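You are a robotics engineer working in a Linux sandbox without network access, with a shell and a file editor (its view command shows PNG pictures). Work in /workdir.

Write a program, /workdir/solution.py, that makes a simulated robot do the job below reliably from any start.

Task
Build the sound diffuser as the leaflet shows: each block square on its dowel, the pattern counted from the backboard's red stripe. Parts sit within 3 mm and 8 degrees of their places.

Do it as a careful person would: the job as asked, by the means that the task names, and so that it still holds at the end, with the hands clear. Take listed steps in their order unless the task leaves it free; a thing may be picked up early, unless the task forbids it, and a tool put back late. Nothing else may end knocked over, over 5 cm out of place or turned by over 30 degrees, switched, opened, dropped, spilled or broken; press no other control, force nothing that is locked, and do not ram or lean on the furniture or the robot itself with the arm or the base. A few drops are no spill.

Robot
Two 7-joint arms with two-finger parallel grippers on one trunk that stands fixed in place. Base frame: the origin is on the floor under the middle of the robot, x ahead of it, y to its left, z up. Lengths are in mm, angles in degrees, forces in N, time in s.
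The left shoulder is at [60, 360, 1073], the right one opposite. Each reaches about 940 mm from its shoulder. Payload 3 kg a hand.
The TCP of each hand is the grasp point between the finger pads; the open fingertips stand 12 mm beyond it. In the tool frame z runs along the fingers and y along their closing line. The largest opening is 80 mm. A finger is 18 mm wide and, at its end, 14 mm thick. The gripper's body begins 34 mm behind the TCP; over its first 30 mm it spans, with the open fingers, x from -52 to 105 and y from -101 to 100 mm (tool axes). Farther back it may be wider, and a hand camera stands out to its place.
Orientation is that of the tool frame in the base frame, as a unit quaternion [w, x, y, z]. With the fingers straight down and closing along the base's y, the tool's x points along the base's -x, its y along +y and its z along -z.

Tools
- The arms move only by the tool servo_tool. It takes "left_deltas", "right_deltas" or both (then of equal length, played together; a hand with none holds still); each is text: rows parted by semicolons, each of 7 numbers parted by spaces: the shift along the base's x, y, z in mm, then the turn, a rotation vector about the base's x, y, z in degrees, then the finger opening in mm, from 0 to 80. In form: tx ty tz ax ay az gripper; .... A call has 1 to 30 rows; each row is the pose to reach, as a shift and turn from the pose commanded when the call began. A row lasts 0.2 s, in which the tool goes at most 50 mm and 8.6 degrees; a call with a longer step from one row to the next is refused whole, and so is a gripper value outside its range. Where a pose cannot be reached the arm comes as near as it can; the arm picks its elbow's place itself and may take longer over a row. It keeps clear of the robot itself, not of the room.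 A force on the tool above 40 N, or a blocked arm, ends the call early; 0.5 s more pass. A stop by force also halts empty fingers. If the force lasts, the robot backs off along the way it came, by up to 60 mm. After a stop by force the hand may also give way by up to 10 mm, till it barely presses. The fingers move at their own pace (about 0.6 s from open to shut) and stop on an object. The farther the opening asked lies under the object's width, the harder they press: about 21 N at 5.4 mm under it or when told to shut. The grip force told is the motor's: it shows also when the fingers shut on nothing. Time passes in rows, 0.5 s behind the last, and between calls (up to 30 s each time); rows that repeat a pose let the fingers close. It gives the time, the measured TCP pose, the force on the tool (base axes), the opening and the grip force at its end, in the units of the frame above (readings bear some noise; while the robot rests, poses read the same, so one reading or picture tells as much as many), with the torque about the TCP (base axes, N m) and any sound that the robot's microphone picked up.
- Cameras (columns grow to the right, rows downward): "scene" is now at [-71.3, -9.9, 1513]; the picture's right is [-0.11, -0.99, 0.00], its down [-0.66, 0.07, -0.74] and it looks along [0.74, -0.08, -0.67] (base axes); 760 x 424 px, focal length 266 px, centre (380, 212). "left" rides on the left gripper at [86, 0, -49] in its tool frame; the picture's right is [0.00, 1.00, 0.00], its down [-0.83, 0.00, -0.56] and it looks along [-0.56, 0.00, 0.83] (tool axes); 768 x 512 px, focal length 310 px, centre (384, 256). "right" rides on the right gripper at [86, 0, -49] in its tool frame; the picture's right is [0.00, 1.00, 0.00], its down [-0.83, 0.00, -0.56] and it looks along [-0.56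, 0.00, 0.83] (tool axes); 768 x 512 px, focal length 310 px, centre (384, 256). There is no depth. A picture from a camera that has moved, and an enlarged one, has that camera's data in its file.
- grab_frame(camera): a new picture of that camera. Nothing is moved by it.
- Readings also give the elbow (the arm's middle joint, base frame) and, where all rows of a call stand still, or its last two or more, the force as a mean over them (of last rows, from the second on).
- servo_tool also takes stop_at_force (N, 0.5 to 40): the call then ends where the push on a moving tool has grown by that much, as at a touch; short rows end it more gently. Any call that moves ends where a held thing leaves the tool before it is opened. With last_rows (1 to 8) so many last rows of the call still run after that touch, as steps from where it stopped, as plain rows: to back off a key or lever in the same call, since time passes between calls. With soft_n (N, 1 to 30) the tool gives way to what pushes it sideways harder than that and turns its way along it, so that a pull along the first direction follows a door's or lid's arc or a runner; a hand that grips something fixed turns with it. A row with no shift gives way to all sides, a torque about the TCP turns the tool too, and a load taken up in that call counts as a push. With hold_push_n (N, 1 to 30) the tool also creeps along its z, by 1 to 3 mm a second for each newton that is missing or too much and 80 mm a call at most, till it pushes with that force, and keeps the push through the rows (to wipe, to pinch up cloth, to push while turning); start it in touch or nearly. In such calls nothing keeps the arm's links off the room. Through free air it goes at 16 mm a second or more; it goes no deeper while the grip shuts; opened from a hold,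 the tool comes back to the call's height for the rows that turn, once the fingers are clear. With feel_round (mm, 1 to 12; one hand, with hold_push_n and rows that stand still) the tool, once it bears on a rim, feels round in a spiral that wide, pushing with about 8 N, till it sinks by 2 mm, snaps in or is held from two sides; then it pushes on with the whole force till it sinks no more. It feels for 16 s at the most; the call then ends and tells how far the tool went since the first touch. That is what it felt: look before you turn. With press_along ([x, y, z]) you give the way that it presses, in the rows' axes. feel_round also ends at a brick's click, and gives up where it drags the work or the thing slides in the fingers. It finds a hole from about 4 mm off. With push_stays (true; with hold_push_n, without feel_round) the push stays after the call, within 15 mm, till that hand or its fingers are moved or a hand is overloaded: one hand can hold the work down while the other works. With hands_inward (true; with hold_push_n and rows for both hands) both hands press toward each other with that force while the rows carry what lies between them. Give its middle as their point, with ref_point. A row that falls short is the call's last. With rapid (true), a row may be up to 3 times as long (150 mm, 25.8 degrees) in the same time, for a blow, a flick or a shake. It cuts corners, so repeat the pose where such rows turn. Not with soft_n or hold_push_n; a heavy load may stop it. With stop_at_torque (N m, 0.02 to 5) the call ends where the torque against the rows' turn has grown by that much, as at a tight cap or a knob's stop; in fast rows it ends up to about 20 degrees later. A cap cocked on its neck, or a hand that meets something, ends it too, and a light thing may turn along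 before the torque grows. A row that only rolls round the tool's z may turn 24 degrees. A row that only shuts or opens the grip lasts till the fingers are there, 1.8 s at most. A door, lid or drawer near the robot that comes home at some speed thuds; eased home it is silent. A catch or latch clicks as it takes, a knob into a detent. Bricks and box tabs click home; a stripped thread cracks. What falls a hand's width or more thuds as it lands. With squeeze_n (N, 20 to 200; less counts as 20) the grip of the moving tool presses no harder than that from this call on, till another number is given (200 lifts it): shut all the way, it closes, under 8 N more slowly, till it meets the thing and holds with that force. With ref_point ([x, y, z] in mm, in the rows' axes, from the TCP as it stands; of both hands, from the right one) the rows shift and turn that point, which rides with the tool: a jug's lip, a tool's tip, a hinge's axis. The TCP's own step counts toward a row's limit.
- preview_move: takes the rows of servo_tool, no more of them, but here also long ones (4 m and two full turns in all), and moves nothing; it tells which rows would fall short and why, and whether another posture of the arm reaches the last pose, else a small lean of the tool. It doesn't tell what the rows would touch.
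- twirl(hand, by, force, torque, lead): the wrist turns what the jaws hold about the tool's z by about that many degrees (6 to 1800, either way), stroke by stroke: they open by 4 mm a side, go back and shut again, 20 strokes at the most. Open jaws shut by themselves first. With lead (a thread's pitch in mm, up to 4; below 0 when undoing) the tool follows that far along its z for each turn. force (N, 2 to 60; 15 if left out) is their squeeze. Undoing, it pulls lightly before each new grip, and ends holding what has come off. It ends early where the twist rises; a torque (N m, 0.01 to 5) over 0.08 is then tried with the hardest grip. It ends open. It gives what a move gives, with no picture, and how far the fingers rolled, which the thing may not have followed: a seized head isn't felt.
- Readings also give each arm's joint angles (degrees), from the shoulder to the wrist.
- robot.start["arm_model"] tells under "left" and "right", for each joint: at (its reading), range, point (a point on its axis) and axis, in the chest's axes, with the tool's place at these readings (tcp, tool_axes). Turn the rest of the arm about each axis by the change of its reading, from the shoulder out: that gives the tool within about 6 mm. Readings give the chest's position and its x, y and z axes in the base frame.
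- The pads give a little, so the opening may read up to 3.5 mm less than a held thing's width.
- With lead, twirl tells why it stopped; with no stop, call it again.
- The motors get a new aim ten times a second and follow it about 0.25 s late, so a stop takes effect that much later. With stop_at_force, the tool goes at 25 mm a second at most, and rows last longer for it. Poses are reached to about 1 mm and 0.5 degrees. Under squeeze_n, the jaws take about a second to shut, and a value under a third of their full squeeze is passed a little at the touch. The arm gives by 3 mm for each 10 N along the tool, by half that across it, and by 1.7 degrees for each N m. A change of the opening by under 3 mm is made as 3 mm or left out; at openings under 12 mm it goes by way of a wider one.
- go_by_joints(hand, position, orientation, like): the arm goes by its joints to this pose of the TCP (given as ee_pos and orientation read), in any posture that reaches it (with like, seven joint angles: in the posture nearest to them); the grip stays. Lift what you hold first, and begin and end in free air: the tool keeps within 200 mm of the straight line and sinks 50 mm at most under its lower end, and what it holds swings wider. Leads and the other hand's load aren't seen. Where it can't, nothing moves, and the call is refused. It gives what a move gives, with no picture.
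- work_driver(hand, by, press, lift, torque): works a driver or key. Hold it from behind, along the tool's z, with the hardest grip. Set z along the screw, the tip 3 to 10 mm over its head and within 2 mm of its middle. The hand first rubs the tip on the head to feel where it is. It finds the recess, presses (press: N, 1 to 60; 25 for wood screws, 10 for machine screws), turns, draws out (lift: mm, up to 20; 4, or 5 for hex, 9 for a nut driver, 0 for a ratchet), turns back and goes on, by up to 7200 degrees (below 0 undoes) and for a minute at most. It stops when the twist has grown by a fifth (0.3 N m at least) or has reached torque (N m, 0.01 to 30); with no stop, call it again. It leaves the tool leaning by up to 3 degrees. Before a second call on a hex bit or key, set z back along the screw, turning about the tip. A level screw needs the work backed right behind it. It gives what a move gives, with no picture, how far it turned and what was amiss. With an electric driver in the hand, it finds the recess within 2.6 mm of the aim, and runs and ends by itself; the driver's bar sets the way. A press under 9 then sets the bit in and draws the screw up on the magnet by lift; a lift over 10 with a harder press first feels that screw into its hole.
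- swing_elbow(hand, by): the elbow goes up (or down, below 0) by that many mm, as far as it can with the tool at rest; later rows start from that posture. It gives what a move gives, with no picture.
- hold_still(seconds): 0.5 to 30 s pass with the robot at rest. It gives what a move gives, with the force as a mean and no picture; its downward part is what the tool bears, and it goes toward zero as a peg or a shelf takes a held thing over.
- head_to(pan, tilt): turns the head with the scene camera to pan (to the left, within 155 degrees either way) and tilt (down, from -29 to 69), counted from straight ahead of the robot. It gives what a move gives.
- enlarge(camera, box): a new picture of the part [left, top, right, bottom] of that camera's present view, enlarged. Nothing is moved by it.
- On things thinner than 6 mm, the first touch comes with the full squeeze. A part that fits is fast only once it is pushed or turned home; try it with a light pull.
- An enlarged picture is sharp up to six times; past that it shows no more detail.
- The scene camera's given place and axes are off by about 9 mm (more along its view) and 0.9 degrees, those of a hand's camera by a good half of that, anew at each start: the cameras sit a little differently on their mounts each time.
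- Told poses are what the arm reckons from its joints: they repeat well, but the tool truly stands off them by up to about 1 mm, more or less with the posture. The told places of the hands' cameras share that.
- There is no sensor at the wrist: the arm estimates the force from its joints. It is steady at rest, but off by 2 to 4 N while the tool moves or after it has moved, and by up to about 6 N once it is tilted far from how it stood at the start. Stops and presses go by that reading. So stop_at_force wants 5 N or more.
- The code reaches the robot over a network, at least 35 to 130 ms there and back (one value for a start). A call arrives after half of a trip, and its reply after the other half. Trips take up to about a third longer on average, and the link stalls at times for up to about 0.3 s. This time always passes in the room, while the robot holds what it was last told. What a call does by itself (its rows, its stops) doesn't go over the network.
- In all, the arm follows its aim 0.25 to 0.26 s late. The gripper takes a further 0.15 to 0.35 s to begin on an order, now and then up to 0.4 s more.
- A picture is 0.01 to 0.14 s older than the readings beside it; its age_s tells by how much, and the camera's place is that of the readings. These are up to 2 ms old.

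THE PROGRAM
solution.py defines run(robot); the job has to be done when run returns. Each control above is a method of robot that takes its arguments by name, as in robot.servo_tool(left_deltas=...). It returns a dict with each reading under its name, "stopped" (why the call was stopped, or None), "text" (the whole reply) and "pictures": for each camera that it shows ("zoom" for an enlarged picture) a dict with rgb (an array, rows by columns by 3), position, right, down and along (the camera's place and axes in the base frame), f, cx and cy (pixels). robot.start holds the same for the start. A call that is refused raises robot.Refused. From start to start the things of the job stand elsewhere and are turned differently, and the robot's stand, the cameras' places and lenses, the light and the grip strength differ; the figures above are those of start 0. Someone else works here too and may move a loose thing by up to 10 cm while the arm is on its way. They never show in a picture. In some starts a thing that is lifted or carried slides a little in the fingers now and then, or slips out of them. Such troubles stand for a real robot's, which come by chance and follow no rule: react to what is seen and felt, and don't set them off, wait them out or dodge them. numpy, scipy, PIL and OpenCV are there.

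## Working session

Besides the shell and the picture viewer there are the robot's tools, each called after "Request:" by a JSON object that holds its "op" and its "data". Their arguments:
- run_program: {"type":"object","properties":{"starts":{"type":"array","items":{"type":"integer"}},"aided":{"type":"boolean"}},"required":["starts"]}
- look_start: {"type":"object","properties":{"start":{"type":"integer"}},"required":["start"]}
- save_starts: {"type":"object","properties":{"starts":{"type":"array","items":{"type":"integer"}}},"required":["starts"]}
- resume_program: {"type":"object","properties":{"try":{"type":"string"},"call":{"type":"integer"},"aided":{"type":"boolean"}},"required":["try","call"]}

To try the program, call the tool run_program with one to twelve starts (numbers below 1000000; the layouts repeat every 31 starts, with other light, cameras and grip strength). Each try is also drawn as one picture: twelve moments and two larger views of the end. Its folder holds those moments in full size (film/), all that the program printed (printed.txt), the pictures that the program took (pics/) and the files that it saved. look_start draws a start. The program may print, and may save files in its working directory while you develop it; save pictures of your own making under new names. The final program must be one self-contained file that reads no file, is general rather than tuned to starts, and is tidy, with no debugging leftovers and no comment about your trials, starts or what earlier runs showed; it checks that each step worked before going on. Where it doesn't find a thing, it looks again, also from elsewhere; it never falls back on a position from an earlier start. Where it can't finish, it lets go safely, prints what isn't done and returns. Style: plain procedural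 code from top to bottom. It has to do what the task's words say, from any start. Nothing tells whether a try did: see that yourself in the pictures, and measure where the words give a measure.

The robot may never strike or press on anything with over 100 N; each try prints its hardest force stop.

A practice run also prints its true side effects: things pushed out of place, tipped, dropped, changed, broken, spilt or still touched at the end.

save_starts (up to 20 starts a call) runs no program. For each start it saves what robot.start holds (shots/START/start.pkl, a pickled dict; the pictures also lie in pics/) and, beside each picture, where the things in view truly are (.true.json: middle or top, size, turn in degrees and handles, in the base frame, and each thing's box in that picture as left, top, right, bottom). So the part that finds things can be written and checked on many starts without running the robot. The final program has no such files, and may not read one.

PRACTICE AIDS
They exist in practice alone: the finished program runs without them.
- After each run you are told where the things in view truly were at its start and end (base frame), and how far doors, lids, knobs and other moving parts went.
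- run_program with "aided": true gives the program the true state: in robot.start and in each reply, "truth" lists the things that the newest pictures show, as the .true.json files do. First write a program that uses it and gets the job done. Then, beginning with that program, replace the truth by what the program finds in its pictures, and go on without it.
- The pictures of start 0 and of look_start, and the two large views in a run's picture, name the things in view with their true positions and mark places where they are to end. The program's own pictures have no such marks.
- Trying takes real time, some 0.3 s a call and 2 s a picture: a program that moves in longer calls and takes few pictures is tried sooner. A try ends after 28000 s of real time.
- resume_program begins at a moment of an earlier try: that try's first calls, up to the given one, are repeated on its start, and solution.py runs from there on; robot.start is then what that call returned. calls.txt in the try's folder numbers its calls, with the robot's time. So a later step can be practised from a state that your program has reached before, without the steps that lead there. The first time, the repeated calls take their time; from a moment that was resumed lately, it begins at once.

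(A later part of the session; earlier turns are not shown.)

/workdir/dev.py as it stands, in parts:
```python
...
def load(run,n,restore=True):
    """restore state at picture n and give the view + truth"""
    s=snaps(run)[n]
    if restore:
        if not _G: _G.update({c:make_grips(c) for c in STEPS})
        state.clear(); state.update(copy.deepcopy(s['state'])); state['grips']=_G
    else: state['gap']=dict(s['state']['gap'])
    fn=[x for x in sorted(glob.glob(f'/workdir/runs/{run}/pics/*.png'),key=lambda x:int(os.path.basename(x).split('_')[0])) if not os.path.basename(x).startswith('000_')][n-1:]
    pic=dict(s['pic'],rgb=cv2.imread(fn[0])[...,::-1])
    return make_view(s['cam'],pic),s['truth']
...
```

```bash
cd /workdir && cat src/p9_run.py
```

```text
# ---------------------------------------------------------------- looking the table over

def park(robot, hand):
    """Take an empty hand to the side, out of the other arm's way and out of the scene camera's sight."""
    goal = tool_frame((450, SIDE[hand] * 520, 1150), SIDE[hand] * 120, 0)
    if np.linalg.norm(state["tool"][hand][:3, 3] - goal[:3, 3]) > 20:
        travel(robot, hand, goal, state["table"] + 135)
        state["opening"][hand] = 80.0


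def park_both(robot):
    for hand in sorted(SIDE, key=lambda hand: state["tool"][hand][2, 3]):
        park(robot, hand)


def scene_views(robot, middle):
    """Enlarged views of the table's three thirds and of the leaflet."""
    whole = grab(robot, "scene")
    parts = [((520, 1000), band, (0, 120)) for band in ((-640, -150), (-250, 250), (150, 640))]
    parts.append(((940, 1170), (-380, 380), (0, 290)))
    return [enlarged(robot, whole, np.add(list(itertools.product(*part)), (0, middle, state["table"]))) for part in parts]


def hand_views(robot, hand, shift):
    """Views from the hand's side of the table and of the board, all shifted by so much."""
    side, (x, y), views = SIDE[hand], state["board"][:2, 3], []
    state["opening"][hand] = 80.0
    for place, heading, lean in (((640, y + side * 430, 330), 180, 0), ((640, y + side * 110, 300), 180, 0),
                                 ((x - 30, y + side * 50, 190), side * 90, 0), ((x - 10, y, 175), -side * 10, 34),
                                 ((820, y + side * 330, 280), 0, 34)):
        goals = np.array([tool_frame(np.add(place, (shift[0] - back, side * shift[1], state["table"])), heading, lean)
                          for back in range(0, 200, 20)])
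        travel(robot, hand, goals[np.isfinite(reach_costs(hand, goals)[0]).argmax()], state["table"] + 135)
        views.append(grab(robot, hand))
    park(robot, hand)
    return views


def locate_board(views):
    """Follow the board from where it was, or look for it anew."""
    board, share = fit_board(views, state["board"], (3, 3, 0.5, 0.01, 0.01, 1), [])
    if share < 0.5:
        rough = spot_board(views)
        if rough is not None:
            anew = fit_board(views, rough, (5, 5, 3, 0.01, 0.01, 2), [])
            board, share = max((board, share), anew, key=lambda pair: pair[1])
    if share < 0.3:
        raise Trouble("the board is not in sight")
    set_board(board)


def locate_blocks(views):
    """Keep the blocks that are still where they were, and look for the others."""
    for block in placed_blocks():
        check_seat(views, block)
    for block in loose_blocks():
        block["frame"] = refined(views, block["frame"], block["colour"], other_blocks(block))
    known = [block for block in loose_blocks()
             if evidence(views, block["frame"], block["colour"], other_blocks(block)) > 0.6]
    state["blocks"] = find_blocks(views, placed_blocks() + known)
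    for block in loose_blocks():
        find_hole(views, block)
        for dowel in free_dowels() if state["pattern"] else ():
            if state["pattern"][dowel] == block["colour"] and is_square_on(block["frame"], dowel, block["colour"]):
                count_as_placed(block, dowel)


def survey(robot, shift):
    """Find the board, the leaflet, the blocks and the free spots anew."""
    park_both(robot)
    note(robot.head_to(pan=shift[1] / 8, tilt=42))
    views = scene_views(robot, 0.0 if state["board"] is None else state["board"][1, 3])
    if not state["calibrated"]:
        state["board"] = spot_board(views[:3])
        if state["board"] is None:
            raise Trouble("the board is not in sight")
        state["leaflet"] = spot_leaflet(views[3:])[0]
    for hand in SIDE:
        views += hand_views(robot, hand, shift)
    if not state["calibrated"]:
        board = calibrate([views[1]] + views[4:], state["board"])
        if board is None:
            raise Trouble("the views of the board do not agree")
        state.update(calibrated=True, board=board, table=board[2, 3] - BOARD_THICK)
    table_views, leaflet_views = views[:3] + views[4:], views[3:]
    locate_board(table_views)
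    locate_blocks(table_views)
    state["spots"] = flat_spots(table_views)
    leaflet_views = uncovered(leaflet_views, state["blocks"])
    leaflet, agreement = spot_leaflet(leaflet_views)
    if agreement > 0.5:
        state["leaflet"] = leaflet
        state["pattern"] = state["pattern"] or read_pattern(leaflet_views, leaflet)
    if not state["pattern"]:
        raise Trouble("the leaflet cannot be read")


# ---------------------------------------------------------------- the job

def begin(start):
    state.clear()
    state.update(tool={}, joints={}, gap={}, squeeze={}, opening=dict.fromkeys(SIDE, 80.0),
                 arms={hand: {key: np.array(value, float) for key, value in start["arm_model"][hand].items()}
                       for hand in SIDE},
                 chest=np.array(start["chest position"], float), grips={colour: make_grips(colour) for colour in STEPS},
                 cast={}, mount={camera: np.eye(4) for camera in ("scene", *SIDE)}, calibrated=False,
                 table=740.0, board=None, leaflet=None, pattern=None, blocks=[], load=None)
    note(start)
    state["aim"] = dict(state["tool"])
    state["tool_from_camera"] = {hand: inverse(told_frame(start["pictures"][hand])) @ state["tool"][hand] for hand in SIDE}


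def build(robot):
    """Work through the leaflet's steps in their order, till all is done or a block had to be dragged."""
    for colour in STEPS:
        for _ in range(24):
            if all(state["pattern"][dowel] != colour for dowel in free_dowels()):
                break
            move = early_move() or next_move(colour)
            if move is None:
                move = dragging_move(colour)
                if move is None:
                    raise Trouble("no %s block can be brought to its dowel" % NAME[colour])
                return drag(robot, move)
            carry_out(robot, move)
        else:
            raise Trouble("the %s blocks take too many moves" % NAME[colour])


def free_hands(robot):
    """After trouble: set down what is still held, and lift the hands clear."""
    load = state["load"]
    if load and is_holding(load["hand"]):
        hand = load["hand"]
        try:
            glide(robot, hand, [raised(state["aim"][hand], 20)], step=10.0)
            set_aside(robot)
        except (*SETBACKS, robot.Refused) as trouble:
            print("Trouble:", trouble)
            if is_holding(hand):
                lower(robot, hand, [raised(state["aim"][hand], state["table"] - state["aim"][hand][2, 3])])
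    state["load"] = None
    for hand in SIDE:
        if state["squeeze"][hand] > 5:
            set_opening(robot, hand, min(state["gap"][hand] + 7, 80))
        if state["aim"][hand][2, 3] < state["table"] + 160:
            glide(robot, hand, [backed_off(state["aim"][hand], 30)], step=10.0)


def run(robot):
    """Look the table over and build; after any trouble look again, from elsewhere, for as long as it helps."""
    begin(robot.start)
    shifts = itertools.cycle(((0, 0), (-50, 60), (30, -50), (-90, 130)))
    fruitless = most = 0
    while fruitless < 7:
        try:
            survey(robot, next(shifts))
            if not free_dowels():
                print("The diffuser is built.")
                return
            if len(state["blocks"]) < len(DOWELS) and fruitless < 2:
                raise Trouble("only %d blocks are in sight" % len(state["blocks"]))
            build(robot)
        except (*SETBACKS, robot.Refused) as trouble:
            print("Trouble:", trouble)
            free_hands(robot)
        fruitless = 0 if len(placed_blocks()) > most else fruitless + 1
        most = max(most, len(placed_blocks()))
    print("Not done: these dowels (row from the stripe, column) have no block:", free_dowels())
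```

```bash
cd /workdir && cat > t_final.py <<'EOF'
import sys,glob,os,json,cv2,numpy as np
def pics(run): return sorted(glob.glob(f'runs/{run}/pics/*.png'),key=lambda x:int(os.path.basename(x).split('_')[0]))
def up(im):
    im=im/np.percentile(im,98); return np.clip(255*np.clip(im,0,1)**.7,0,255).astype(np.uint8)
tiles=[]
for run in sys.argv[1:]:
    P=pics(run)
    leaf=[p for p in P if p.endswith('zoom.png')][3]
    top=[p for p in P if p.endswith('right.png')][-2]
    a=cv2.imread(leaf); h,w=a.shape[:2]
    b=cv2.imread(top); j=json.load(open(top[:-3]+'json'))
    a=cv2.resize(up(a),(int(w*300/h),300),interpolation=cv2.INTER_AREA); m=a.shape[1]//2; a=a[:,max(0,m-190):m+190]
    a=cv2.resize(a,(380,300))
    b=cv2.resize(up(b[20:492,148:620]),(300,300),interpolation=cv2.INTER_AREA)
    t=np.hstack([a,b]); cv2.putText(t,run,(4,16),0,.55,(0,255,0),2); tiles.append(t)
while len(tiles)%2: tiles.append(tiles[0]*0)
cv2.imwrite('pics/final.png',np.vstack([np.hstack(tiles[i:i+2]) for i in range(0,len(tiles),2)]))
EOF
python t_final.py 020_start206 020_start207 020_start208 020_start209 020_start210 020_start211
```

```text
(no output)
```

View /workdir/pics/final.png

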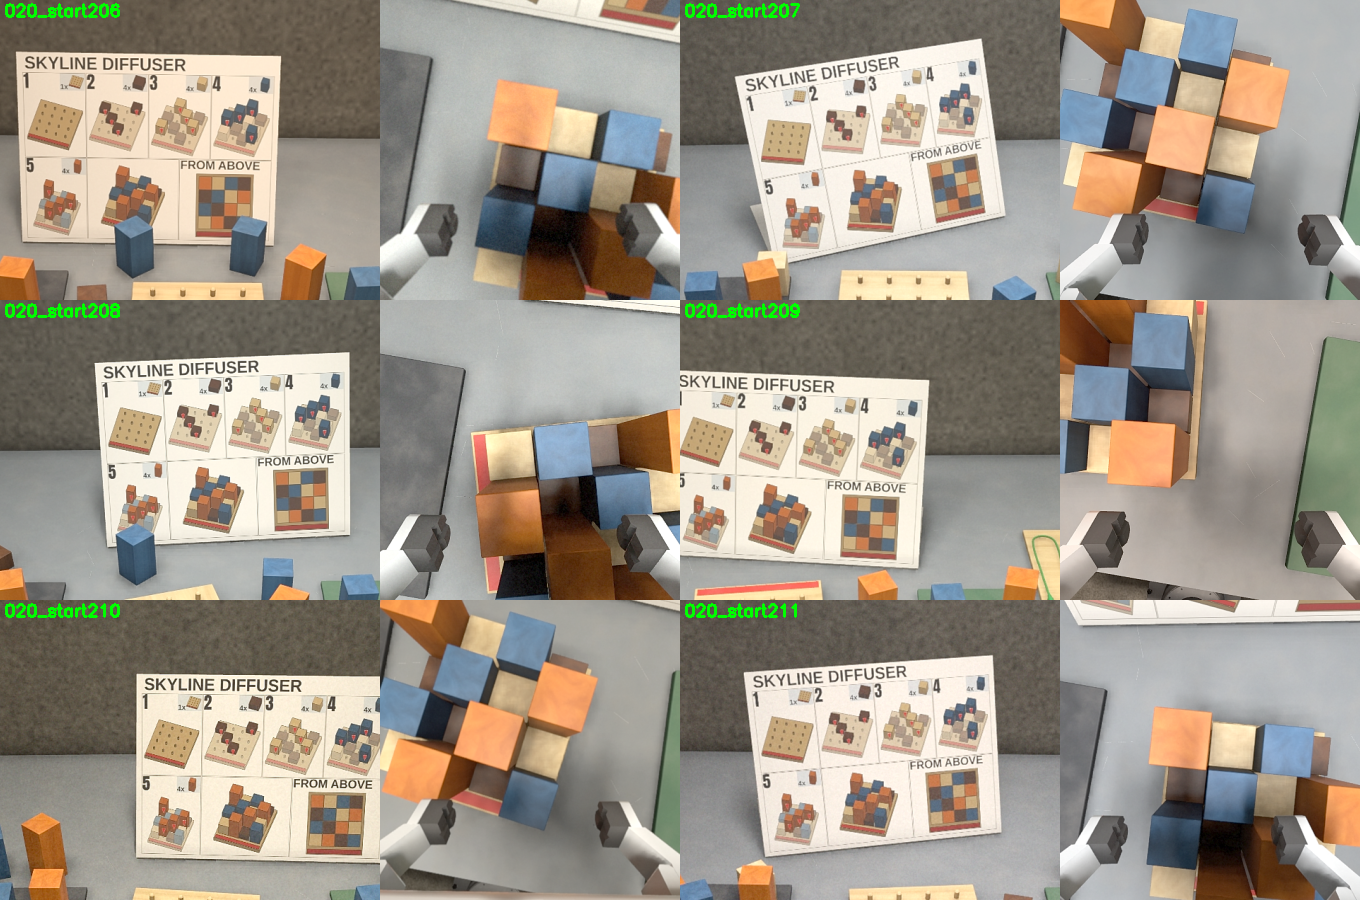

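```bash
cd /workdir && python t_final.py 020_start213 020_start214 020_start215 020_start218 020_start219 020_start220
```

```text
(no output)
```

View /workdir/pics/final.png

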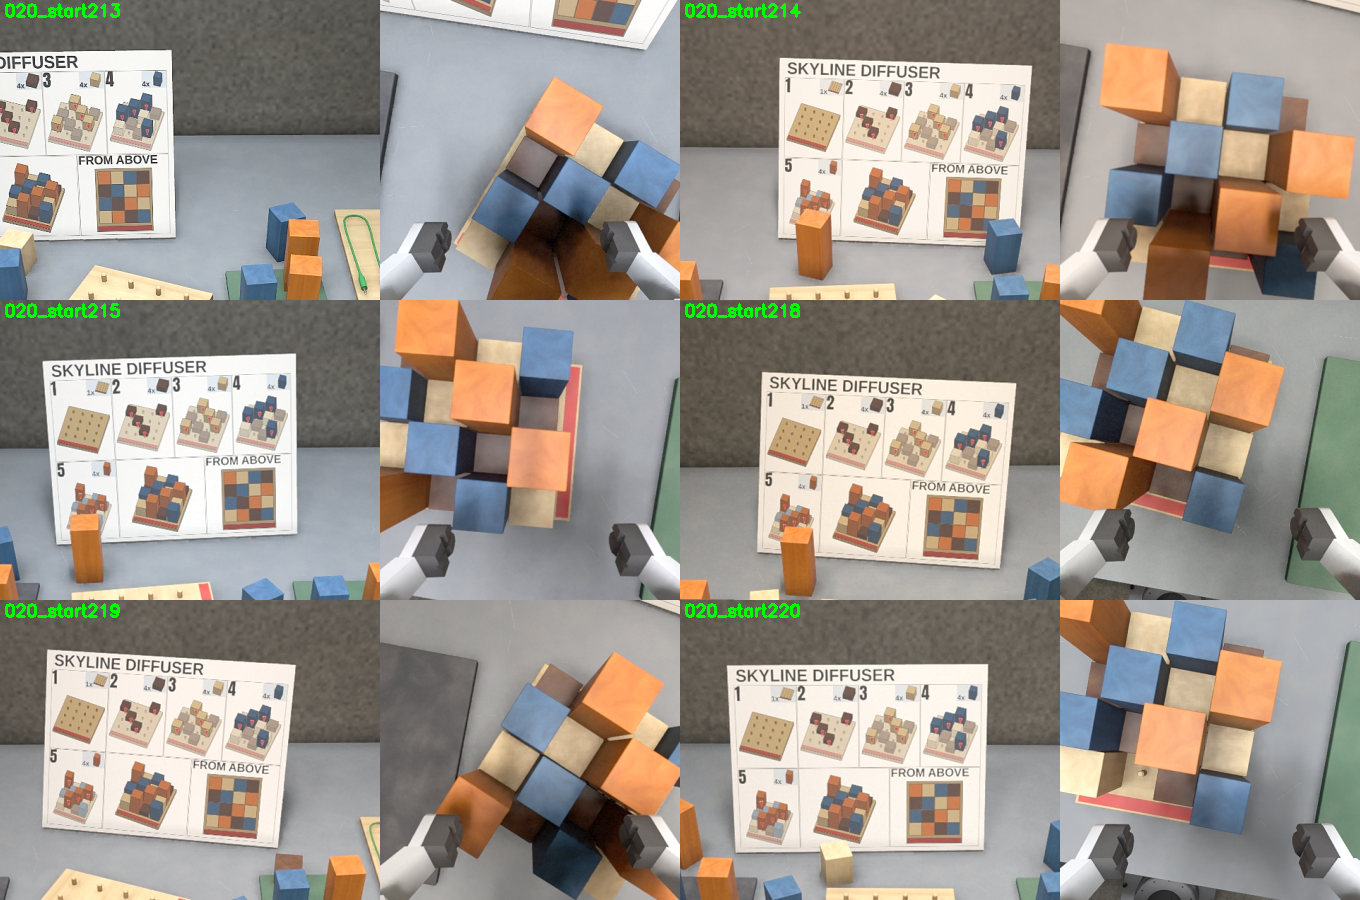

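```bash
cd /workdir && cat src/p7_plan.py
```

```text
# ---------------------------------------------------------------- keeping clear of things
# The hand comes and goes from above, so a map of the heights on the table tells what it would touch.

MAP_CORNER, MAP_SIZE = np.array([250.0, -950.0, 0.0]), (1900, 1100)
RELEASE_OPENING = 50.0


def skin(boxes, spacing):
    """Points on the surfaces of boxes."""
    points = []
    for f, half in boxes:
        grid = np.array(list(itertools.product(*[np.linspace(-1, 1, int(2 * h / spacing) + 2) for h in half])))
        points.append(apply(f, grid[np.abs(grid).max(1) == 1] * half))
    return np.vstack(points)


# The gripper's body, its side box, the camera, the camera's strut and the flange with its lug, in the tool's frame.
HAND = np.vstack([skin([box((-24, -101, -110), (24, 101, -34)), box((-52, -16, -82), (-28, 16, -46)),
                        box((72, -13, -82), (105, 13, -50)), box((28, -10, -104), (76, 10, -82))], 15),
                  skin([box((-40, -40, -260), (40, 40, -108)), box((-36, -90, -150), (36, -40, -110))], 28)])
BOWL = np.array([p / np.linalg.norm(p) for p in LATTICE if p.any() and p[2] <= 0])


def forearm(hand, joints):
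    """Points on the underside of the wrist and of the forearm, whose housing bulges toward the robot's middle."""
    _, points, axes = arm_frames(hand, joints)
    wrist, along, inward = points[:, 5], SIDE[hand] * axes[:, 4], -SIDE[hand] * axes[:, 5]
    middles = [wrist + back * along + side * inward for back, bulge in ((0, 80), (70, 68), (140, 50), (210, 24))
               for side in (-8, bulge / 2, bulge)]
    middles.append((wrist + points[:, 6]) / 2)
    return (np.stack(middles, 1)[:, :, None] + 55 * BOWL).reshape(len(joints), -1, 3)


def fixed_boxes():
    """What stays where it is: the board with its dowels and blocks, and the leaflet in level strips."""
    if state["board"] is None:
        return []
    boxes = [(state["board"] @ BOARD_SHAPE[0][0], BOARD_SHAPE[0][1])]
    dowel_half = np.array([DOWEL_RADIUS - 1, DOWEL_RADIUS - 1, DOWEL_HEIGHT])
    boxes += [(state["board"] @ frame(foot), dowel_half) for foot in DOWELS.values()]
    if state["leaflet"] is not None:
        boxes += [(state["leaflet"] @ frame((0, up, -8)), np.array([SHEET[1][0] + 4, 6, 12])) for up in range(0, 310, 10)]
    return boxes + [block_box(block) for block in placed_blocks()]


def all_boxes(besides):
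    """The boxes of what is fixed and of the loose blocks besides this one."""
    return fixed_boxes() + [block_box(block) for block in loose_blocks(besides)]


def height_map(boxes, margin, floor):
    """How high the boxes reach over each square millimetre, each grown sideways by the margin."""
    heights = np.full(MAP_SIZE, floor, np.float32)
    corners = [apply(f, CORNERS * half) for f, half in boxes]
    rim = apply(frame(turn=UP * np.arange(0, 360, 30)[:, None]), [(margin, 0, 0)])[:, 0]
    for points in sorted(corners, key=lambda points: points[:, 2].max()):
        grown = ((points - MAP_CORNER)[:, None] + rim).reshape(-1, 3)[:, :2].round().astype(np.int32)
        cv2.fillConvexPoly(heights, cv2.convexHull(grown), max(float(points[:, 2].max()), floor))
    return heights


def headroom(heights, points):
    """For each set of points, how far its worst one lies above the map."""
    return (points[..., 2] - look_up(heights, points - MAP_CORNER)).min(-1)


def hand_maps(boxes, margin=1.0):
    """The maps for the fingers and for the rest of the hand. Their floors lie above the mats and other flat things."""
    return height_map(boxes, margin, state["table"] + 4), height_map(boxes, margin + 6, state["table"] + 13)


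def hand_room(maps, tools, opening, arm=None):
    """How far the hand at each of the frames stays above everything."""
    fingers = skin(finger_boxes(opening), 8)
    room = np.minimum(headroom(maps[0], apply(tools, fingers)), headroom(maps[1], apply(tools, HAND)) - 2)
    return room if arm is None else np.minimum(room, headroom(maps[1], arm) - 5)


# ---------------------------------------------------------------- choosing grips and moves
# A grip is the tool's frame within the block's. It works alike from each of the block's four sides.

SIDES = frame(turn=UP * np.arange(0, 360, 90)[:, None])
EXTRA_MOVE, IN_THE_WAY = 30.0, 45.0
FULL_STRETCH = 713.0
DRAG = 66.0


def make_grips(colour):
    """The grips for a block, what each costs, and which are plain ones."""
    top, grips, costs, plain = HEIGHT[colour] / 2, [], [], []
    for lean, out in itertools.product(np.arange(-180, 180, 7.5), (0, 7, 13)):
        levels = [(top - 7, 2), (top - 14, 0)] if abs(lean) < 120 else [(7 - top, 2)]
        for level, cost in levels + [(0, 0)] * bool(55 < abs(lean) < 125) + [(top, 45)] * bool(abs(lean) < 20):
            grip = tool_frame((-out * np.sign(lean), 0, level), 0, lean)
            touches = (np.abs(apply(grip, HAND)) < half_size(colour) + 4).all(1).any()
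            if not touches and (out == 0 or 20 < abs(lean) < 160):
                grips.append(grip), costs.append(cost + out / 2), plain.append(out == 0 and lean % 15 == 0)
    return np.array(grips), np.array(costs), np.array(plain)


def reach_costs(hand, tools):
    """What it costs to hold the tool at these frames and lift it from there (inf if out of reach), and the joint angles."""
    shoulder = shoulder_of(hand)
    costs, joints = np.full(len(tools), np.inf), np.zeros((len(tools), 7))
    near = np.linalg.norm(tools[:, :3, 3] - 207 * tools[:, :3, 2] - shoulder, axis=1) < FULL_STRETCH + 88
    if near.any():
        joints[near], reached = solve_arm(hand, tools[near])
        wrist = arm_frames(hand, joints[near])[1][:, 5] - shoulder
        stretch = np.maximum(np.linalg.norm(wrist, axis=1), np.linalg.norm(wrist + 100 * UP, axis=1))
        lean = np.degrees(np.arccos(-tools[near, 2, 2].clip(-1, 1)))
        cost = np.maximum(stretch - 685, 0) ** 2 / 50 + (lean / 16) ** 2 + np.maximum(lean - 45, 0) ** 2 / 12
        costs[near] = np.where(reached & (stretch < FULL_STRETCH), cost + np.abs(joints[near, 6] + 45) / 120, np.inf)
    return costs, joints


def tool_costs(hand, tools, opening, fixed, loose):
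    """What it costs to work with the tool at each frame: inf where it cannot, more where loose blocks are in the way."""
    costs = np.full(len(tools), np.inf)
    able = np.flatnonzero((tools[:, 2, 2] < -0.38) & (np.abs(tools[:, 2, 1]) < 0.73))
    able = able[hand_room(fixed, tools[able], opening) > 1] if len(able) else able
    costs[able], joints = reach_costs(hand, tools[able])
    able, joints = able[np.isfinite(costs[able])], joints[np.isfinite(costs[able])]
    if len(able):
        arm = forearm(hand, joints)
        room, spare = (hand_room(maps, tools[able], opening, arm) for maps in (fixed, loose))
        costs[able] += np.where(room > 1, np.maximum(10 - np.minimum(room, spare.clip(0)), 0) / 3, np.inf)
        costs[able] += (spare < 1) * (IN_THE_WAY + np.minimum(-spare, 60) / 6) + 10 * np.abs(tools[able, 2, 1])
    return costs


def grip_costs(poses, grips, wanted, opening, maps, skew=0):
    """For blocks at the poses: the cost of each wanted grip with each hand (pose, hand, grip), and its tool frame,
    turned about the upright by skew."""
    tools = turned(poses[:, None, None] @ SIDES @ grips[:, None], skew)
    costs = np.full((len(SIDE), *tools.shape[:3]), np.inf)
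    for i, hand in enumerate(SIDE):
        in_a_row = tool_costs(hand, tools[:, wanted].reshape(-1, 4, 4), opening, *maps)
        costs[i][:, wanted] = in_a_row.reshape(len(poses), -1, len(SIDES))
    costs = costs.swapaxes(0, 1)
    return costs.min(-1), np.take_along_axis(tools[:, None], costs.argmin(-1)[..., None, None, None], 3)[:, :, :, 0]


def surroundings(block=None):
    """The maps of what is fixed and of the loose blocks besides this one."""
    return hand_maps(fixed_boxes()), hand_maps([block_box(other) for other in loose_blocks(block)], 2.5)


def everything(block=None):
    """The same with all that is besides this block taken as fixed."""
    return 2 * (tuple(map(np.maximum, *surroundings(block))),)


def free_spots(block, radius, keep_out=()):
    """Flat places with so much room round them, the better ones first and well apart."""
    spots, room, inland = state["spots"]
    taken = height_map(all_boxes(block) + list(keep_out), radius + 14, 0.0)
    free = (room >= radius - 8) & (look_up(taken, spots - MAP_CORNER) == 0)
    spots, near_edge = spots[free], np.maximum(115 - inland[free], 0) / 50
    crowd = sum(np.exp(-np.linalg.norm(spots - other["frame"][:3, 3], axis=1) / 70) for other in loose_blocks(block))
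    from_middle = np.abs(spots[:, 1] - state["board"][1, 3])
    detour = np.abs(spots[:, 0] - 640) / 150 + np.abs(from_middle - (450 if len(keep_out) else 0)) / 500
    order = np.argsort(crowd + near_edge + detour)
    chosen = []
    for spot in spots[order]:
        if all(np.linalg.norm(spot - other) > 70 for other in chosen):
            chosen.append(spot)
    return chosen


def resting_poses(spot, colour, lying):
    """A block at the spot, standing in several turns and, if asked for, lying in several."""
    poses = frame(spot + UP * HEIGHT[colour] / 2, UP * np.arange(0, 90, 15)[:, None])
    on_side = frame(spot + UP * WIDTH / 2, UP * np.arange(0, 360, 30)[:, None]) @ frame(turn=(90, 0, 0))
    return np.concatenate([poses, on_side]) if lying else poses


def pick_costs(block, grips, maps, skews):
    """The cost of taking the block with each hand and grip, the tool's frames, and by how much they are askew."""
    every = np.ones(len(grips), bool)
    parts = [grip_costs(block["frame"][None], grips, every, pick_opening(skew), maps, skew) for skew in skews]
    costs = np.array([part[0][0] + (15 + abs(skew) / 2) * bool(skew) for part, skew in zip(parts, skews)])
    best = costs.argmin(0)
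    tools = np.take_along_axis(np.array([part[1][0] for part in parts]), best[None, ..., None, None], 0)[0]
    return costs.min(0), tools, np.array(skews)[best]


def pick_opening(skew):
    return 58.0 + 0.6 * abs(skew)


def cost_of(move):
    return move["cost"]


def as_move(block, total, picks, puts, dowel=None):
    """The cheapest of the totals (goal, hand, grip) as a move."""
    goal, hand, grip = np.unravel_index(total.argmin(), total.shape)
    take, skew, put = picks[1][hand, grip], picks[2][hand, grip], puts[goal, hand, grip]
    hold = inverse(block["frame"]) @ turned(take, -skew)
    return {"cost": total.min(), "block": block, "hand": list(SIDE)[hand], "take": take, "skew": skew, "grip": hold,
            "put": put, "goal": put @ inverse(hold), "dowel": dowel}


def staged_move(block, onward, maps, keep_out=()):
    """The first of the moves by which the block, set down and taken anew, gets into one of the grips that cost
    onward (hand, grip). With onward None, the move that just sets it down clear of keep_out."""
    colour = block["colour"]
    grips, own, plain = state["grips"][colour]
    picks = pick_costs(block, grips, maps, (0, -12, 12, -24, 24))
    wanted = np.isfinite(picks[0]).any(0) | (False if onward is None else np.isfinite(onward).any(0))
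    around, moves = everything(block), []
    for lying in (False, True) if np.isfinite(picks[0]).any() else ():
        for spot in free_spots(block, max(HEIGHT[colour] / 2, 31) if lying else 31, keep_out)[:10]:
            poses = resting_poses(spot, colour, lying)
            costs, tools = grip_costs(poses, grips, wanted | (plain & lying), pick_opening(0) + 2, around)
            costs = costs + own / 2
            value = 20.0 * (poses[:, 2, 2] < 0.5) if onward is None else (costs + onward).min((1, 2))
            for _ in range(2):
                again = (costs + value[:, None, None]).min(0) + EXTRA_MOVE
                value = np.minimum(value, (costs + again).min((1, 2)))
            moves.append(as_move(block, picks[0] + costs + value[:, None, None] + EXTRA_MOVE, picks, tools))
            if sum(np.isfinite(move["cost"]) for move in moves) >= 3:
                break
        if any(np.isfinite(move["cost"]) for move in moves):
            break
    return min(moves, key=cost_of, default={"cost": np.inf})


def blockers(move):
    """The loose blocks in the way of a move, and the room that the hand needs for it as flat boxes."""
    tools = np.array([move["take"], move["put"]])
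    arm = forearm(move["hand"], solve_arm(move["hand"], tools)[0])
    openings = (pick_opening(move["skew"]), RELEASE_OPENING)
    found = []
    for block in loose_blocks(move["block"]):
        maps = hand_maps([block_box(block)], 2.5)
        if min(hand_room(maps, tools[[i]], openings[i], arm[[i]])[0] for i in range(2)) < 1:
            found.append(block)
    points = np.hstack([apply(tools, HAND), arm]).reshape(-1, 3)
    points = np.unique((points[points[:, 2] < state["table"] + 150] / 20).round() * (20, 20, 0), axis=0)
    return found, [(frame(point + UP), np.full(3, 15.0)) for point in np.vstack([points, tools[:, :3, 3]])]


def clearing(move, depth=3):
    """The move itself if nothing is in its way, or else one that takes a block out of its way."""
    if not np.isfinite(move["cost"]):
        return None
    found, corridor = blockers(move)
    if not found:
        return move
    for maps in (everything, surroundings) if depth else ():
        asides = sorted((staged_move(block, None, maps(block), corridor) for block in found), key=cost_of)
        aside = next(filter(None, (clearing(aside, depth - 1) for aside in asides)), None)
        if aside:
            return aside
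    return None


def next_move(colour):
    """The next move toward filling the free dowels of this colour, the hardest one first, or None."""
    grips, own, _ = state["grips"][colour]
    free = [dowel for dowel in free_dowels() if state["pattern"][dowel] == colour]
    goals = np.array([state["board"] @ seat(dowel, colour) for dowel in free])
    every = np.ones(len(grips), bool)
    bare = grip_costs(goals, grips, every, RELEASE_OPENING, (hand_maps(fixed_boxes()), hand_maps([])))[0].min((1, 2))
    for i in np.argsort(-bare):
        moves, later = [], []
        for block in loose_blocks() if np.isfinite(bare[i]) else ():
            if block["colour"] == colour:
                maps = surroundings(block)
                puts, tools = grip_costs(goals[[i]], grips, every, RELEASE_OPENING, maps)
                picks = pick_costs(block, grips, maps, (0,))
                unsure = np.inf if block["sure"] < 1 and block["frame"][2, 2] < 0.7 else 0.0
                moves.append(as_move(block, picks[0] + puts + own + unsure, picks, tools, free[i]))
                later.append((picks[0].min(), block, puts[0] + own / 2, maps))
        for ease, block, onward, maps in sorted(later, key=lambda option: option[0]):
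            if min(move["cost"] for move in moves) > min(ease, 20) + onward.min() + EXTRA_MOVE:
                moves.append(staged_move(block, onward, maps))
        move = next(filter(None, map(clearing, sorted(moves, key=cost_of))), None)
        if move:
            return move
    return None


def early_move():
    """A move that fetches a block which the growing pattern would shut in, or None."""
    for block in loose_blocks():
        if not block.get("judged"):
            later = [(state["board"] @ seat(dowel, colour), half_size(colour))
                     for dowel, colour in state["pattern"].items() if colour <= block["colour"]]
            maps = hand_maps(fixed_boxes() + later), hand_maps([])
            if pick_costs(block, state["grips"][block["colour"]][0], maps, (0,))[0].min() > 25:
                move = clearing(staged_move(block, None, surroundings(block), later))
                if move:
                    return move
            block["judged"] = True
    return None


def drags(block):
    """The ways to press the shut fingers on a block's top and slide it along, each with its cost."""
    f, half = block_box(block)
    spots, _, inland = state["spots"]
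    top = f[:3, 3] + UP * (5 + (half / np.abs(f[2, :3]).clip(0.01)).min())
    heading = heading_of(f[:3, np.abs(f[2, :3]).argmin()])
    starts = np.array([tool_frame(top, heading + turn, lean) @ frame((9 * np.sign(lean), 0, -12))
                       for turn in range(0, 360, 15) for lean in range(-50, 51, 10)])
    around, boxes, grips = everything(block), all_boxes(block), state["grips"][block["colour"]][0]
    at_start, options = {hand: tool_costs(hand, starts, 0.0, *around) for hand in SIDE}, []
    for angle in np.radians(np.arange(0, 360, 30) + heading):
        change = DRAG * np.array([np.cos(angle), np.sin(angle), 0, 0, 0, 0])
        path = nudged(f, np.linspace(0, 1, 5)[:, None] * change)
        gaps = np.min([separation(path, half, *other) for other in boxes], 0)
        is_free = gaps[0] > -6 and gaps[1:].min() > np.clip(gaps[0], -4, 4)
        if is_free and inland[np.linalg.norm(spots - path[-1, :3, 3], axis=1).argmin()] > 60:
            ease = pick_costs(dict(block, frame=path[-1]), grips, around, (0, -24, 24))[0].min()
            for hand in SIDE:
                costs = at_start[hand] + tool_costs(hand, nudged(starts, change), 0.0, *around)
                cost = costs.min() / 4 + min(ease, 80) + abs(path[-1, 0, 3] - 640) / 5 - min(gaps[-1], 60) / 4
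                start = starts[costs.argmin()]
                options.append({"cost": cost, "block": block, "hand": hand, "start": start, "change": change})
    return options


def dragging_move(colour):
    """For low-lying blocks of this colour that no grip reaches: the best way to drag one to a better place, or None."""
    low = [block for block in loose_blocks() if block["colour"] == colour and block["frame"][2, 3] < state["table"] + 45]
    options = [option for block in low for option in drags(block) if np.isfinite(option["cost"])]
    return min(options, key=cost_of, default=None)
```

```bash
cd /workdir && cat src/p8_work.py src/p3_move.py
```

```text
# ---------------------------------------------------------------- taking and placing

TOUCH = 9.0
GRIP_OPENING = WIDTH - 3
SEATED = 7.0


def move_or_fail(robot, hand, waypoints, **options):
    stopped = glide(robot, hand, waypoints, **options)
    if stopped:
        raise Trouble("the %s arm was stopped: %s" % (hand, stopped))


def has_arrived(hand, goal):
    tool = state["tool"][hand]
    return np.linalg.norm(tool[:3, 3] - goal[:3, 3]) < 3.5 and np.linalg.norm(turn_between(tool, goal)) < 2


def travel(robot, hand, goal, floor=0.0):
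    """Rise as far as needed to pass over everything and above floor, and go to the goal or to a place straight above it."""
    joints, reached = solve_arm(hand, goal[None])
    if not reached[0]:
        raise Trouble("the %s arm cannot reach %s" % (hand, goal[:3, 3].round()))
    path = np.linspace(state["joints"][hand], joints[0], 160)
    tools, load = arm_frames(hand, path)[0], state["load"]
    carried = finger_boxes(80) + ([(inverse(load["grip"]), half_size(load["block"]["colour"]))] if load else [])
    points = np.hstack([apply(tools, np.vstack([HAND, skin(carried, 15)])), forearm(hand, path)])
    boxes = all_boxes(load and load["block"])
    lacking = 16 - headroom(height_map(boxes, 25, max(floor, state["table"] + 20)), points)
    cruise = np.where(lacking > 0, tools[:, 2, 3] + lacking, 0).max()
    tools[0], tools[-1] = state["aim"][hand], goal
    tools[:, 2, 3] = np.maximum(tools[:, 2, 3], cruise)
    steps = np.maximum(np.linalg.norm(np.diff(tools[:, :3, 3], axis=0), axis=1) / 32,
                       np.linalg.norm(turn_between(tools[:-1], tools[1:]), axis=1) / 6.8)
    rows = np.flatnonzero(np.diff(np.cumsum(steps).astype(int)))
    move_or_fail(robot, hand, [tools[0], tools[0], *tools[rows + 1], tools[-1]])


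def lower(robot, hand, waypoints, step=5.0):
    """Feel the way down through the waypoints, stopping at a touch. Gives whether the tool got to the last one."""
    glide(robot, hand, waypoints, step=step, stop_at_force=TOUCH)
    return has_arrived(hand, waypoints[-1])


def backed_off(tool, by):
    """The tool drawn back upward without shifting along its closing line."""
    way = UP - tool[2, 1] * tool[:3, 1]
    return nudged(tool, (*(by * way / np.linalg.norm(way)), 0, 0, 0))


def is_holding(hand):
    return GRIP_OPENING + 0.5 < state["gap"][hand] < WIDTH + 18 and state["squeeze"][hand] > 5


def check_block(robot, hand, block, enough):
    """Look at a loose block from close by, where shade and gloss mix up the warm colours, and correct its frame."""
    views, others = [grab(robot, hand)], other_blocks(block)
    if block["colour"] in WARM:
        views[0]["label"][np.isin(views[0]["label"], WARM)] = block["colour"]
    f = refined(views, block["frame"], block["colour"], others)
    if evidence(views, f, block["colour"], others) < enough or np.linalg.norm(f[:3, 3] - block["frame"][:3, 3]) > 10:
        raise Trouble("the %s block is not where it was" % NAME[block["colour"]])
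    block["frame"] = f
    find_hole(views, block)
    if block["frame"] is not f:
        raise Trouble("the %s block has its hole at the other end" % NAME[block["colour"]])


def take(robot, move):
    """Go down to the block, looking at it twice on the way, grip it and lift it off."""
    hand, block = move["hand"], move["block"]

    def grasp(above):
        return backed_off(turned(block["frame"] @ move["grip"], move["skew"]), above)

    state["opening"][hand] = pick_opening(move["skew"])
    travel(robot, hand, grasp(70))
    for high, low, enough in ((65, 36, 0.15), (34, 0, 0.3)):
        check_block(robot, hand, block, enough)
        if not lower(robot, hand, [grasp(high), grasp(low)]):
            raise Trouble("the hand did not get down to the %s block" % NAME[block["colour"]])
    set_opening(robot, hand, GRIP_OPENING)
    if not is_holding(hand):
        raise Trouble("the fingers missed the %s block" % NAME[block["colour"]])
    is_askew = state["gap"][hand] > WIDTH + 2
    state["load"] = {"hand": hand, "block": block,
                     "grip": inverse(block["frame"]) @ state["tool"][hand] if is_askew else move["grip"]}
    move_or_fail(robot, hand, [backed_off(state["aim"][hand], 30)], step=10.0)


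def check_load(robot):
    """Look how the block sits in the fingers and correct the grip. Gives the view, or None if it leaves that unclear."""
    load = state["load"]
    hand, colour = load["hand"], load["block"]["colour"]
    view = grab(robot, hand)
    if not is_holding(hand):
        raise Trouble("the %s block slipped out of the fingers" % NAME[colour])
    f, share = fit_held(view, colour, view["tool"] @ inverse(load["grip"]))
    if share < 0.45:
        return None
    load["grip"] = inverse(f) @ view["tool"]
    return view


def let_go(robot, opening):
    """Stop pressing, open the fingers and draw the hand up."""
    load = state["load"]
    hand = load["hand"]
    load["block"]["frame"] = levelled(state["tool"][hand] @ inverse(load["grip"]))[0]
    load["block"]["judged"] = state["load"] = None
    glide(robot, hand, [state["tool"][hand]])
    set_opening(robot, hand, opening)
    move_or_fail(robot, hand, [backed_off(state["aim"][hand], 25)], step=8.0)
    move_or_fail(robot, hand, [raised(state["aim"][hand], 30)], step=15.0)


def set_down(robot, goal):
    """Set the held block down at a free spot. Gives whether it came to rest at the table's height."""
    load = state["load"]
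    hand = load["hand"]
    travel(robot, hand, raised(goal @ load["grip"], 30))
    check_load(robot)
    tool = goal @ load["grip"]
    if not lower(robot, hand, [raised(tool, 26), raised(tool, 14)]) or lower(robot, hand, [raised(tool, -14)], step=3.0):
        return False
    let_go(robot, max(state["gap"][hand] + 10, 56.0))
    return True


def set_aside(robot):
    """Set the held block down wherever its present grip allows."""
    load = state["load"]
    block, around, options = load["block"], everything(load["block"]), []
    for lying in (False, True):
        for spot in free_spots(block, max(HEIGHT[block["colour"]] / 2, 31) if lying else 31)[:10]:
            poses = (resting_poses(spot, block["colour"], lying)[:, None] @ SIDES).reshape(-1, 4, 4)
            costs = tool_costs(load["hand"], poses @ load["grip"], 58.0, *around) + 20 * (poses[:, 2, 2] < 0.5)
            options.append((costs.min() + len(options), poses[costs.argmin()]))
    for cost, pose in sorted(options, key=lambda option: option[0])[:4]:
        if np.isfinite(cost) and set_down(robot, pose):
            return
    raise Trouble("there is no free spot for the %s block" % NAME[block["colour"]])


def check_board(view):
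    """Correct the board's frame by a view from the hand that holds a block over it."""
    load = state["load"]
    held = view["tool"] @ inverse(load["grip"]), half_size(load["block"]["colour"])
    screens = [held] + [block_box(block) for block in loose_blocks(load["block"])]
    board, share = fit_board([view], state["board"], (2, 2, 1, 0.1, 0.1, 0.7), screens)
    if share < 0.35:
        raise Trouble("the board is not where it was")
    set_board(frame(board[:3, 3], UP * heading_of(board[:3, 0])))


def way_in(tool, dowel):
    """Waypoints from above the neighbouring blocks to just over the dowel, for a tool frame that seats the block.
    Each neighbour's top edge is passed with a little extra room."""
    offsets = []
    for colour in STEPS[::-1]:
        steps = [np.subtract(dowel, block["dowel"]) for block in placed_blocks() if block["colour"] == colour]
        steps = [step if 0 in step else 0.4 * step for step in steps if np.abs(step).max() == 1]
        if steps:
            across, along = 1.5 * np.clip(np.sum(steps, 0), -1, 1)
            offsets += [(along, across, HEIGHT[colour] + above) for above in (9, -5)]
    offsets += [(0, 0, DOWEL_HEIGHT + 9), (0, 0, DOWEL_HEIGHT + 5)]
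    return [nudged(tool, (*state["board"][:3, :3] @ offset, 0, 0, 0)) for offset in offsets]


def slide_home(robot, hand, tool, waypoints):
    """Lower the held block onto its dowel; where it stays on the tip, press a little, then feel round for the hole.
    Gives whether it is seated."""
    def height():
        return state["tool"][hand][2, 3] - tool[2, 3]

    if lower(robot, hand, waypoints):
        lower(robot, hand, [raised(tool, -4)], step=3.0)
    for options in ({}, {"feel_round": 3.5}):
        if SEATED < height() < DOWEL_HEIGHT + 6 and is_holding(hand):
            send_rows(robot, hand, [state["aim"][hand]] * 8, hold_push_n=8, press_along=[0, 0, -1], **options)
    return is_holding(hand) and height() < SEATED and np.linalg.norm(state["tool"][hand][:2, 3] - tool[:2, 3]) < 5


def set_on_dowel(robot, move):
    """Bring the held block over its dowel, aim it by the hand's camera, seat it, let go and look at the result."""
    hand, block, dowel, load = move["hand"], move["block"], move["dowel"], state["load"]
    within = inverse(state["board"]) @ move["goal"]

    def aim():
        view = check_load(robot)
        if view is None:
            raise Trouble("it is unclear how the %s block sits in the fingers" % NAME[block["colour"]])
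        check_board(view)
        tool = state["board"] @ within @ load["grip"]
        if hand_room(hand_maps(fixed_boxes(), 0.0), tool[None], WIDTH)[0] < -2 or not solve_arm(hand, tool[None])[1][0]:
            raise Trouble("the %s block has slid too far in the fingers" % NAME[block["colour"]])
        waypoints = way_in(tool, dowel)
        if not lower(robot, hand, [raised(waypoints[0], 1), waypoints[0]]):
            raise Trouble("the hand did not get over the dowel")
        return tool, waypoints

    travel(robot, hand, raised(way_in(move["put"], dowel)[0], 12))
    aim()
    for misses in range(4):
        tool, waypoints = aim()
        if slide_home(robot, hand, tool, waypoints[1:]):
            break
        move_or_fail(robot, hand, [raised(state["tool"][hand], waypoints[0][2, 3] - state["tool"][hand][2, 3])], step=8.0)
    else:
        raise Trouble("the %s block does not go onto its dowel" % NAME[block["colour"]])
    let_go(robot, RELEASE_OPENING)
    count_as_placed(block, dowel)
    check_seat([grab(robot, hand)], block)
    if not block["dowel"]:
        raise Trouble("the %s block does not sit squarely" % NAME[block["colour"]])
    if misses:
        raise Trouble("the %s block missed its dowel at first and may have turned a neighbour" % NAME[block["colour"]])


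def make_way_for(robot, hand):
    for other in SIDE:
        if other != hand:
            park(robot, other)


def drag(robot, move):
    """Press the shut fingers lightly on a block and slide it along."""
    hand, start = move["hand"], move["start"]
    make_way_for(robot, hand)
    state["opening"][hand] = 2.0
    travel(robot, hand, raised(start, 45))
    check_block(robot, hand, move["block"], 0.15)
    is_over_it = lower(robot, hand, [raised(start, 35), raised(start, 15)])
    if is_over_it and not lower(robot, hand, [raised(start, -12)], step=3.0):
        touch = state["aim"][hand]
        glide(robot, hand, [touch] * 5 + [nudged(touch, move["change"])], step=3.0, hold_push_n=9, press_along=[0, 0, -1])
    move_or_fail(robot, hand, [raised(state["tool"][hand], 50)], step=10.0)


def carry_out(robot, move):
    make_way_for(robot, move["hand"])
    take(robot, move)
    if move["dowel"]:
        set_on_dowel(robot, move)
    elif not set_down(robot, move["goal"]):
        raise Trouble("the spot for the %s block was not free" % NAME[move["block"]["colour"]])


# ---------------------------------------------------------------- moving

def note(reply):
    """Keep the newest readings."""
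    for hand in SIDE:
        if hand + "_ee_pos" in reply:
            w, x, y, z = reply[hand + "_orientation"]
            state["tool"][hand] = frame(reply[hand + "_ee_pos"], Rotation.from_quat([x, y, z, w]).as_rotvec(degrees=True))
            state["joints"][hand] = np.array(reply[hand + "_joint angles"], float)
            state["gap"][hand] = reply[hand + "_finger_gap"]
            state["squeeze"][hand] = reply[hand + "_finger_force"]
    return reply


def send_rows(robot, hand, frames, **options):
    """One servo call through the frames. Gives the reason for a stop, or None."""
    aim = state["aim"][hand]
    rows = ["%.2f %.2f %.2f %.3f %.3f %.3f %.1f" % (*(f[:3, 3] - aim[:3, 3]), *turn_between(aim, f), state["opening"][hand])
            for f in frames]
    reply = note(robot.servo_tool(**{hand + "_deltas": "; ".join(rows)}, **options))
    tool = state["tool"][hand]
    miss = np.concatenate([tool[:3, 3] - frames[-1][:3, 3], turn_between(frames[-1], tool)])
    lost_track = reply["stopped"] or np.abs(miss).max() > (6 if options else 1.5)
    state["aim"][hand] = tool if lost_track else nudged(frames[-1], 0.3 * miss)
    return reply["stopped"]


def glide(robot, hand, waypoints, step=40.0, rest=0, **options):
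    """Move the tool straight from waypoint to waypoint. Gives the reason for a stop, or None."""
    frames, last = [], state["aim"][hand]
    for goal in waypoints:
        change = np.concatenate([goal[:3, 3] - last[:3, 3], turn_between(last, goal)])
        count = int(max(np.linalg.norm(change[:3]) / step, np.linalg.norm(change[3:]) / 8.0)) + 1
        frames += [nudged(last, change * (i + 1) / count) for i in range(count)]
        last = goal
    frames += [last] * rest
    for first in range(0, len(frames), 21):
        stopped = send_rows(robot, hand, frames[first:first + 21], **options)
        if stopped:
            return stopped
    return None


def set_opening(robot, hand, opening):
    state["opening"][hand] = opening
    return glide(robot, hand, [state["aim"][hand]], rest=2)
```

```bash
cd /workdir && cat src/p2_arm.py | sed -n 1,72p; sed -n 1,12p runs/020_start220/calls.txt; grep -n "head_to" runs/020_start220/calls.txt
```

```text
# ---------------------------------------------------------------- the arms' kinematics

def arm_frames(hand, joints):
    """For rows of joint angles: the tool's frames, and a point on each joint's axis with its direction."""
    model = state["arms"][hand]
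    turn = np.tile(np.eye(3), (len(joints), 1, 1))
    shift = np.tile(state["chest"], (len(joints), 1))
    points, axes = np.zeros((2, len(joints), 7, 3))
    for i in range(7):
        points[:, i] = turn @ model["point"][i] + shift
        axes[:, i] = turn @ model["axis"][i]
        cross = np.cross(np.eye(3), model["axis"][i])
        angle = np.radians(joints[:, i] - model["at"][i])[:, None, None]
        turn = turn @ (np.eye(3) + np.sin(angle) * cross + (1 - np.cos(angle)) * (cross @ cross))
        shift = points[:, i] - turn @ model["point"][i]
    tools = np.tile(np.eye(4), (len(joints), 1, 1))
    tools[:, :3, :3] = turn @ model["tool_axes"].T
    tools[:, :3, 3] = turn @ model["tcp"] + shift
    return tools, points, axes


def shoulder_of(hand):
    return state["chest"] + state["arms"][hand]["point"][1]


def joint_limits(hand):
    """The joints' ranges with a margin, the elbow kept up and a little bent."""
    low, high = state["arms"][hand]["range"].T + [[7.0], [-7.0]]
    low[2], high[2], low[3] = -50.0, 50.0, 34.0
    return low, high


def converge(hand, tools, joints, rounds, pull=0.0, free_roll=False):
    """Damped least-squares steps toward the tool frames. Gives the joint angles and which of them arrived."""
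    low, high = joint_limits(hand)
    if free_roll:
        low[6], high[6] = -720.0, 720.0
    joints = np.clip(joints, low, high)
    for done in range(rounds + 1):
        now, points, axes = arm_frames(hand, joints)
        error = np.hstack([tools[:, :3, 3] - now[:, :3, 3], 200 * np.radians(turn_between(now, tools))])
        size = np.linalg.norm(error, axis=1)
        if done == rounds:
            break
        error *= np.minimum(1, 80 / np.maximum(size, 1e-9))[:, None]
        columns = np.concatenate([np.cross(axes, now[:, None, :3, 3] - points), 200 * axes], 2)
        wish = np.zeros_like(joints)
        wish[:, 2] = -pull * np.radians(joints[:, 2])
        for _ in range(2):
            rest = error - np.einsum("nji,nj->ni", columns, wish)
            normal = np.swapaxes(columns, 1, 2) @ columns + (9 + 8 * size)[:, None, None] * np.eye(6)
            step = np.degrees(wish + (columns @ np.linalg.solve(normal, rest[..., None]))[..., 0])
            pinned = ((joints <= low) & (step < 0)) | ((joints >= high) & (step > 0))
            columns = columns * ~pinned[..., None]
        joints = np.clip(joints + step, low, high)
    return joints, size < 0.7


def solve_arm(hand, tools):
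    """Elbow-up joint angles for each tool frame, and which frames are in reach."""
    model = state["arms"][hand]
    joints = np.tile([0.0, 35.0, 0.0, 85.0, 0.0, 55.0, 0.0], (len(tools), 1))
    joints[:, 0] = heading_of(tools[:, :3, 3] - state["chest"] - model["point"][0]) * model["axis"][0, 2]
    now, _, axes = arm_frames(hand, joints)
    roll = heading_of(tools[:, :3, 1]) - heading_of(now[:, :3, 1])
    joints[:, 6] = roll * np.sign(axes[:, 6, 2])
    joints, _ = converge(hand, tools, joints, 14, pull=0.3, free_roll=True)
    middle = model["range"][6].mean()
    joints[:, 6] = (joints[:, 6] - middle + 180) % 360 - 180 + middle
    return converge(hand, tools, joints, 10)
1 4.2 s servo_tool
2 7.4 s servo_tool
3 8.5 s head_to
4 8.6 s grab_frame
5 8.7 s enlarge
6 8.9 s enlarge
7 9.0 s enlarge
8 9.1 s enlarge
9 13.2 s servo_tool
10 13.3 s grab_frame
11 16.6 s servo_tool
12 16.6 s grab_frame
3:3 8.5 s head_to
120:120 254.5 s head_to
321:321 614.4 s head_to
485:485 905.6 s head_to
513:513 961.0 s head_to
541:541 1015.8 s head_to
571:571 1073.7 s head_to
601:601 1139.2 s head_to
631:631 1194.3 s head_to
661:661 1254.7 s head_to
```

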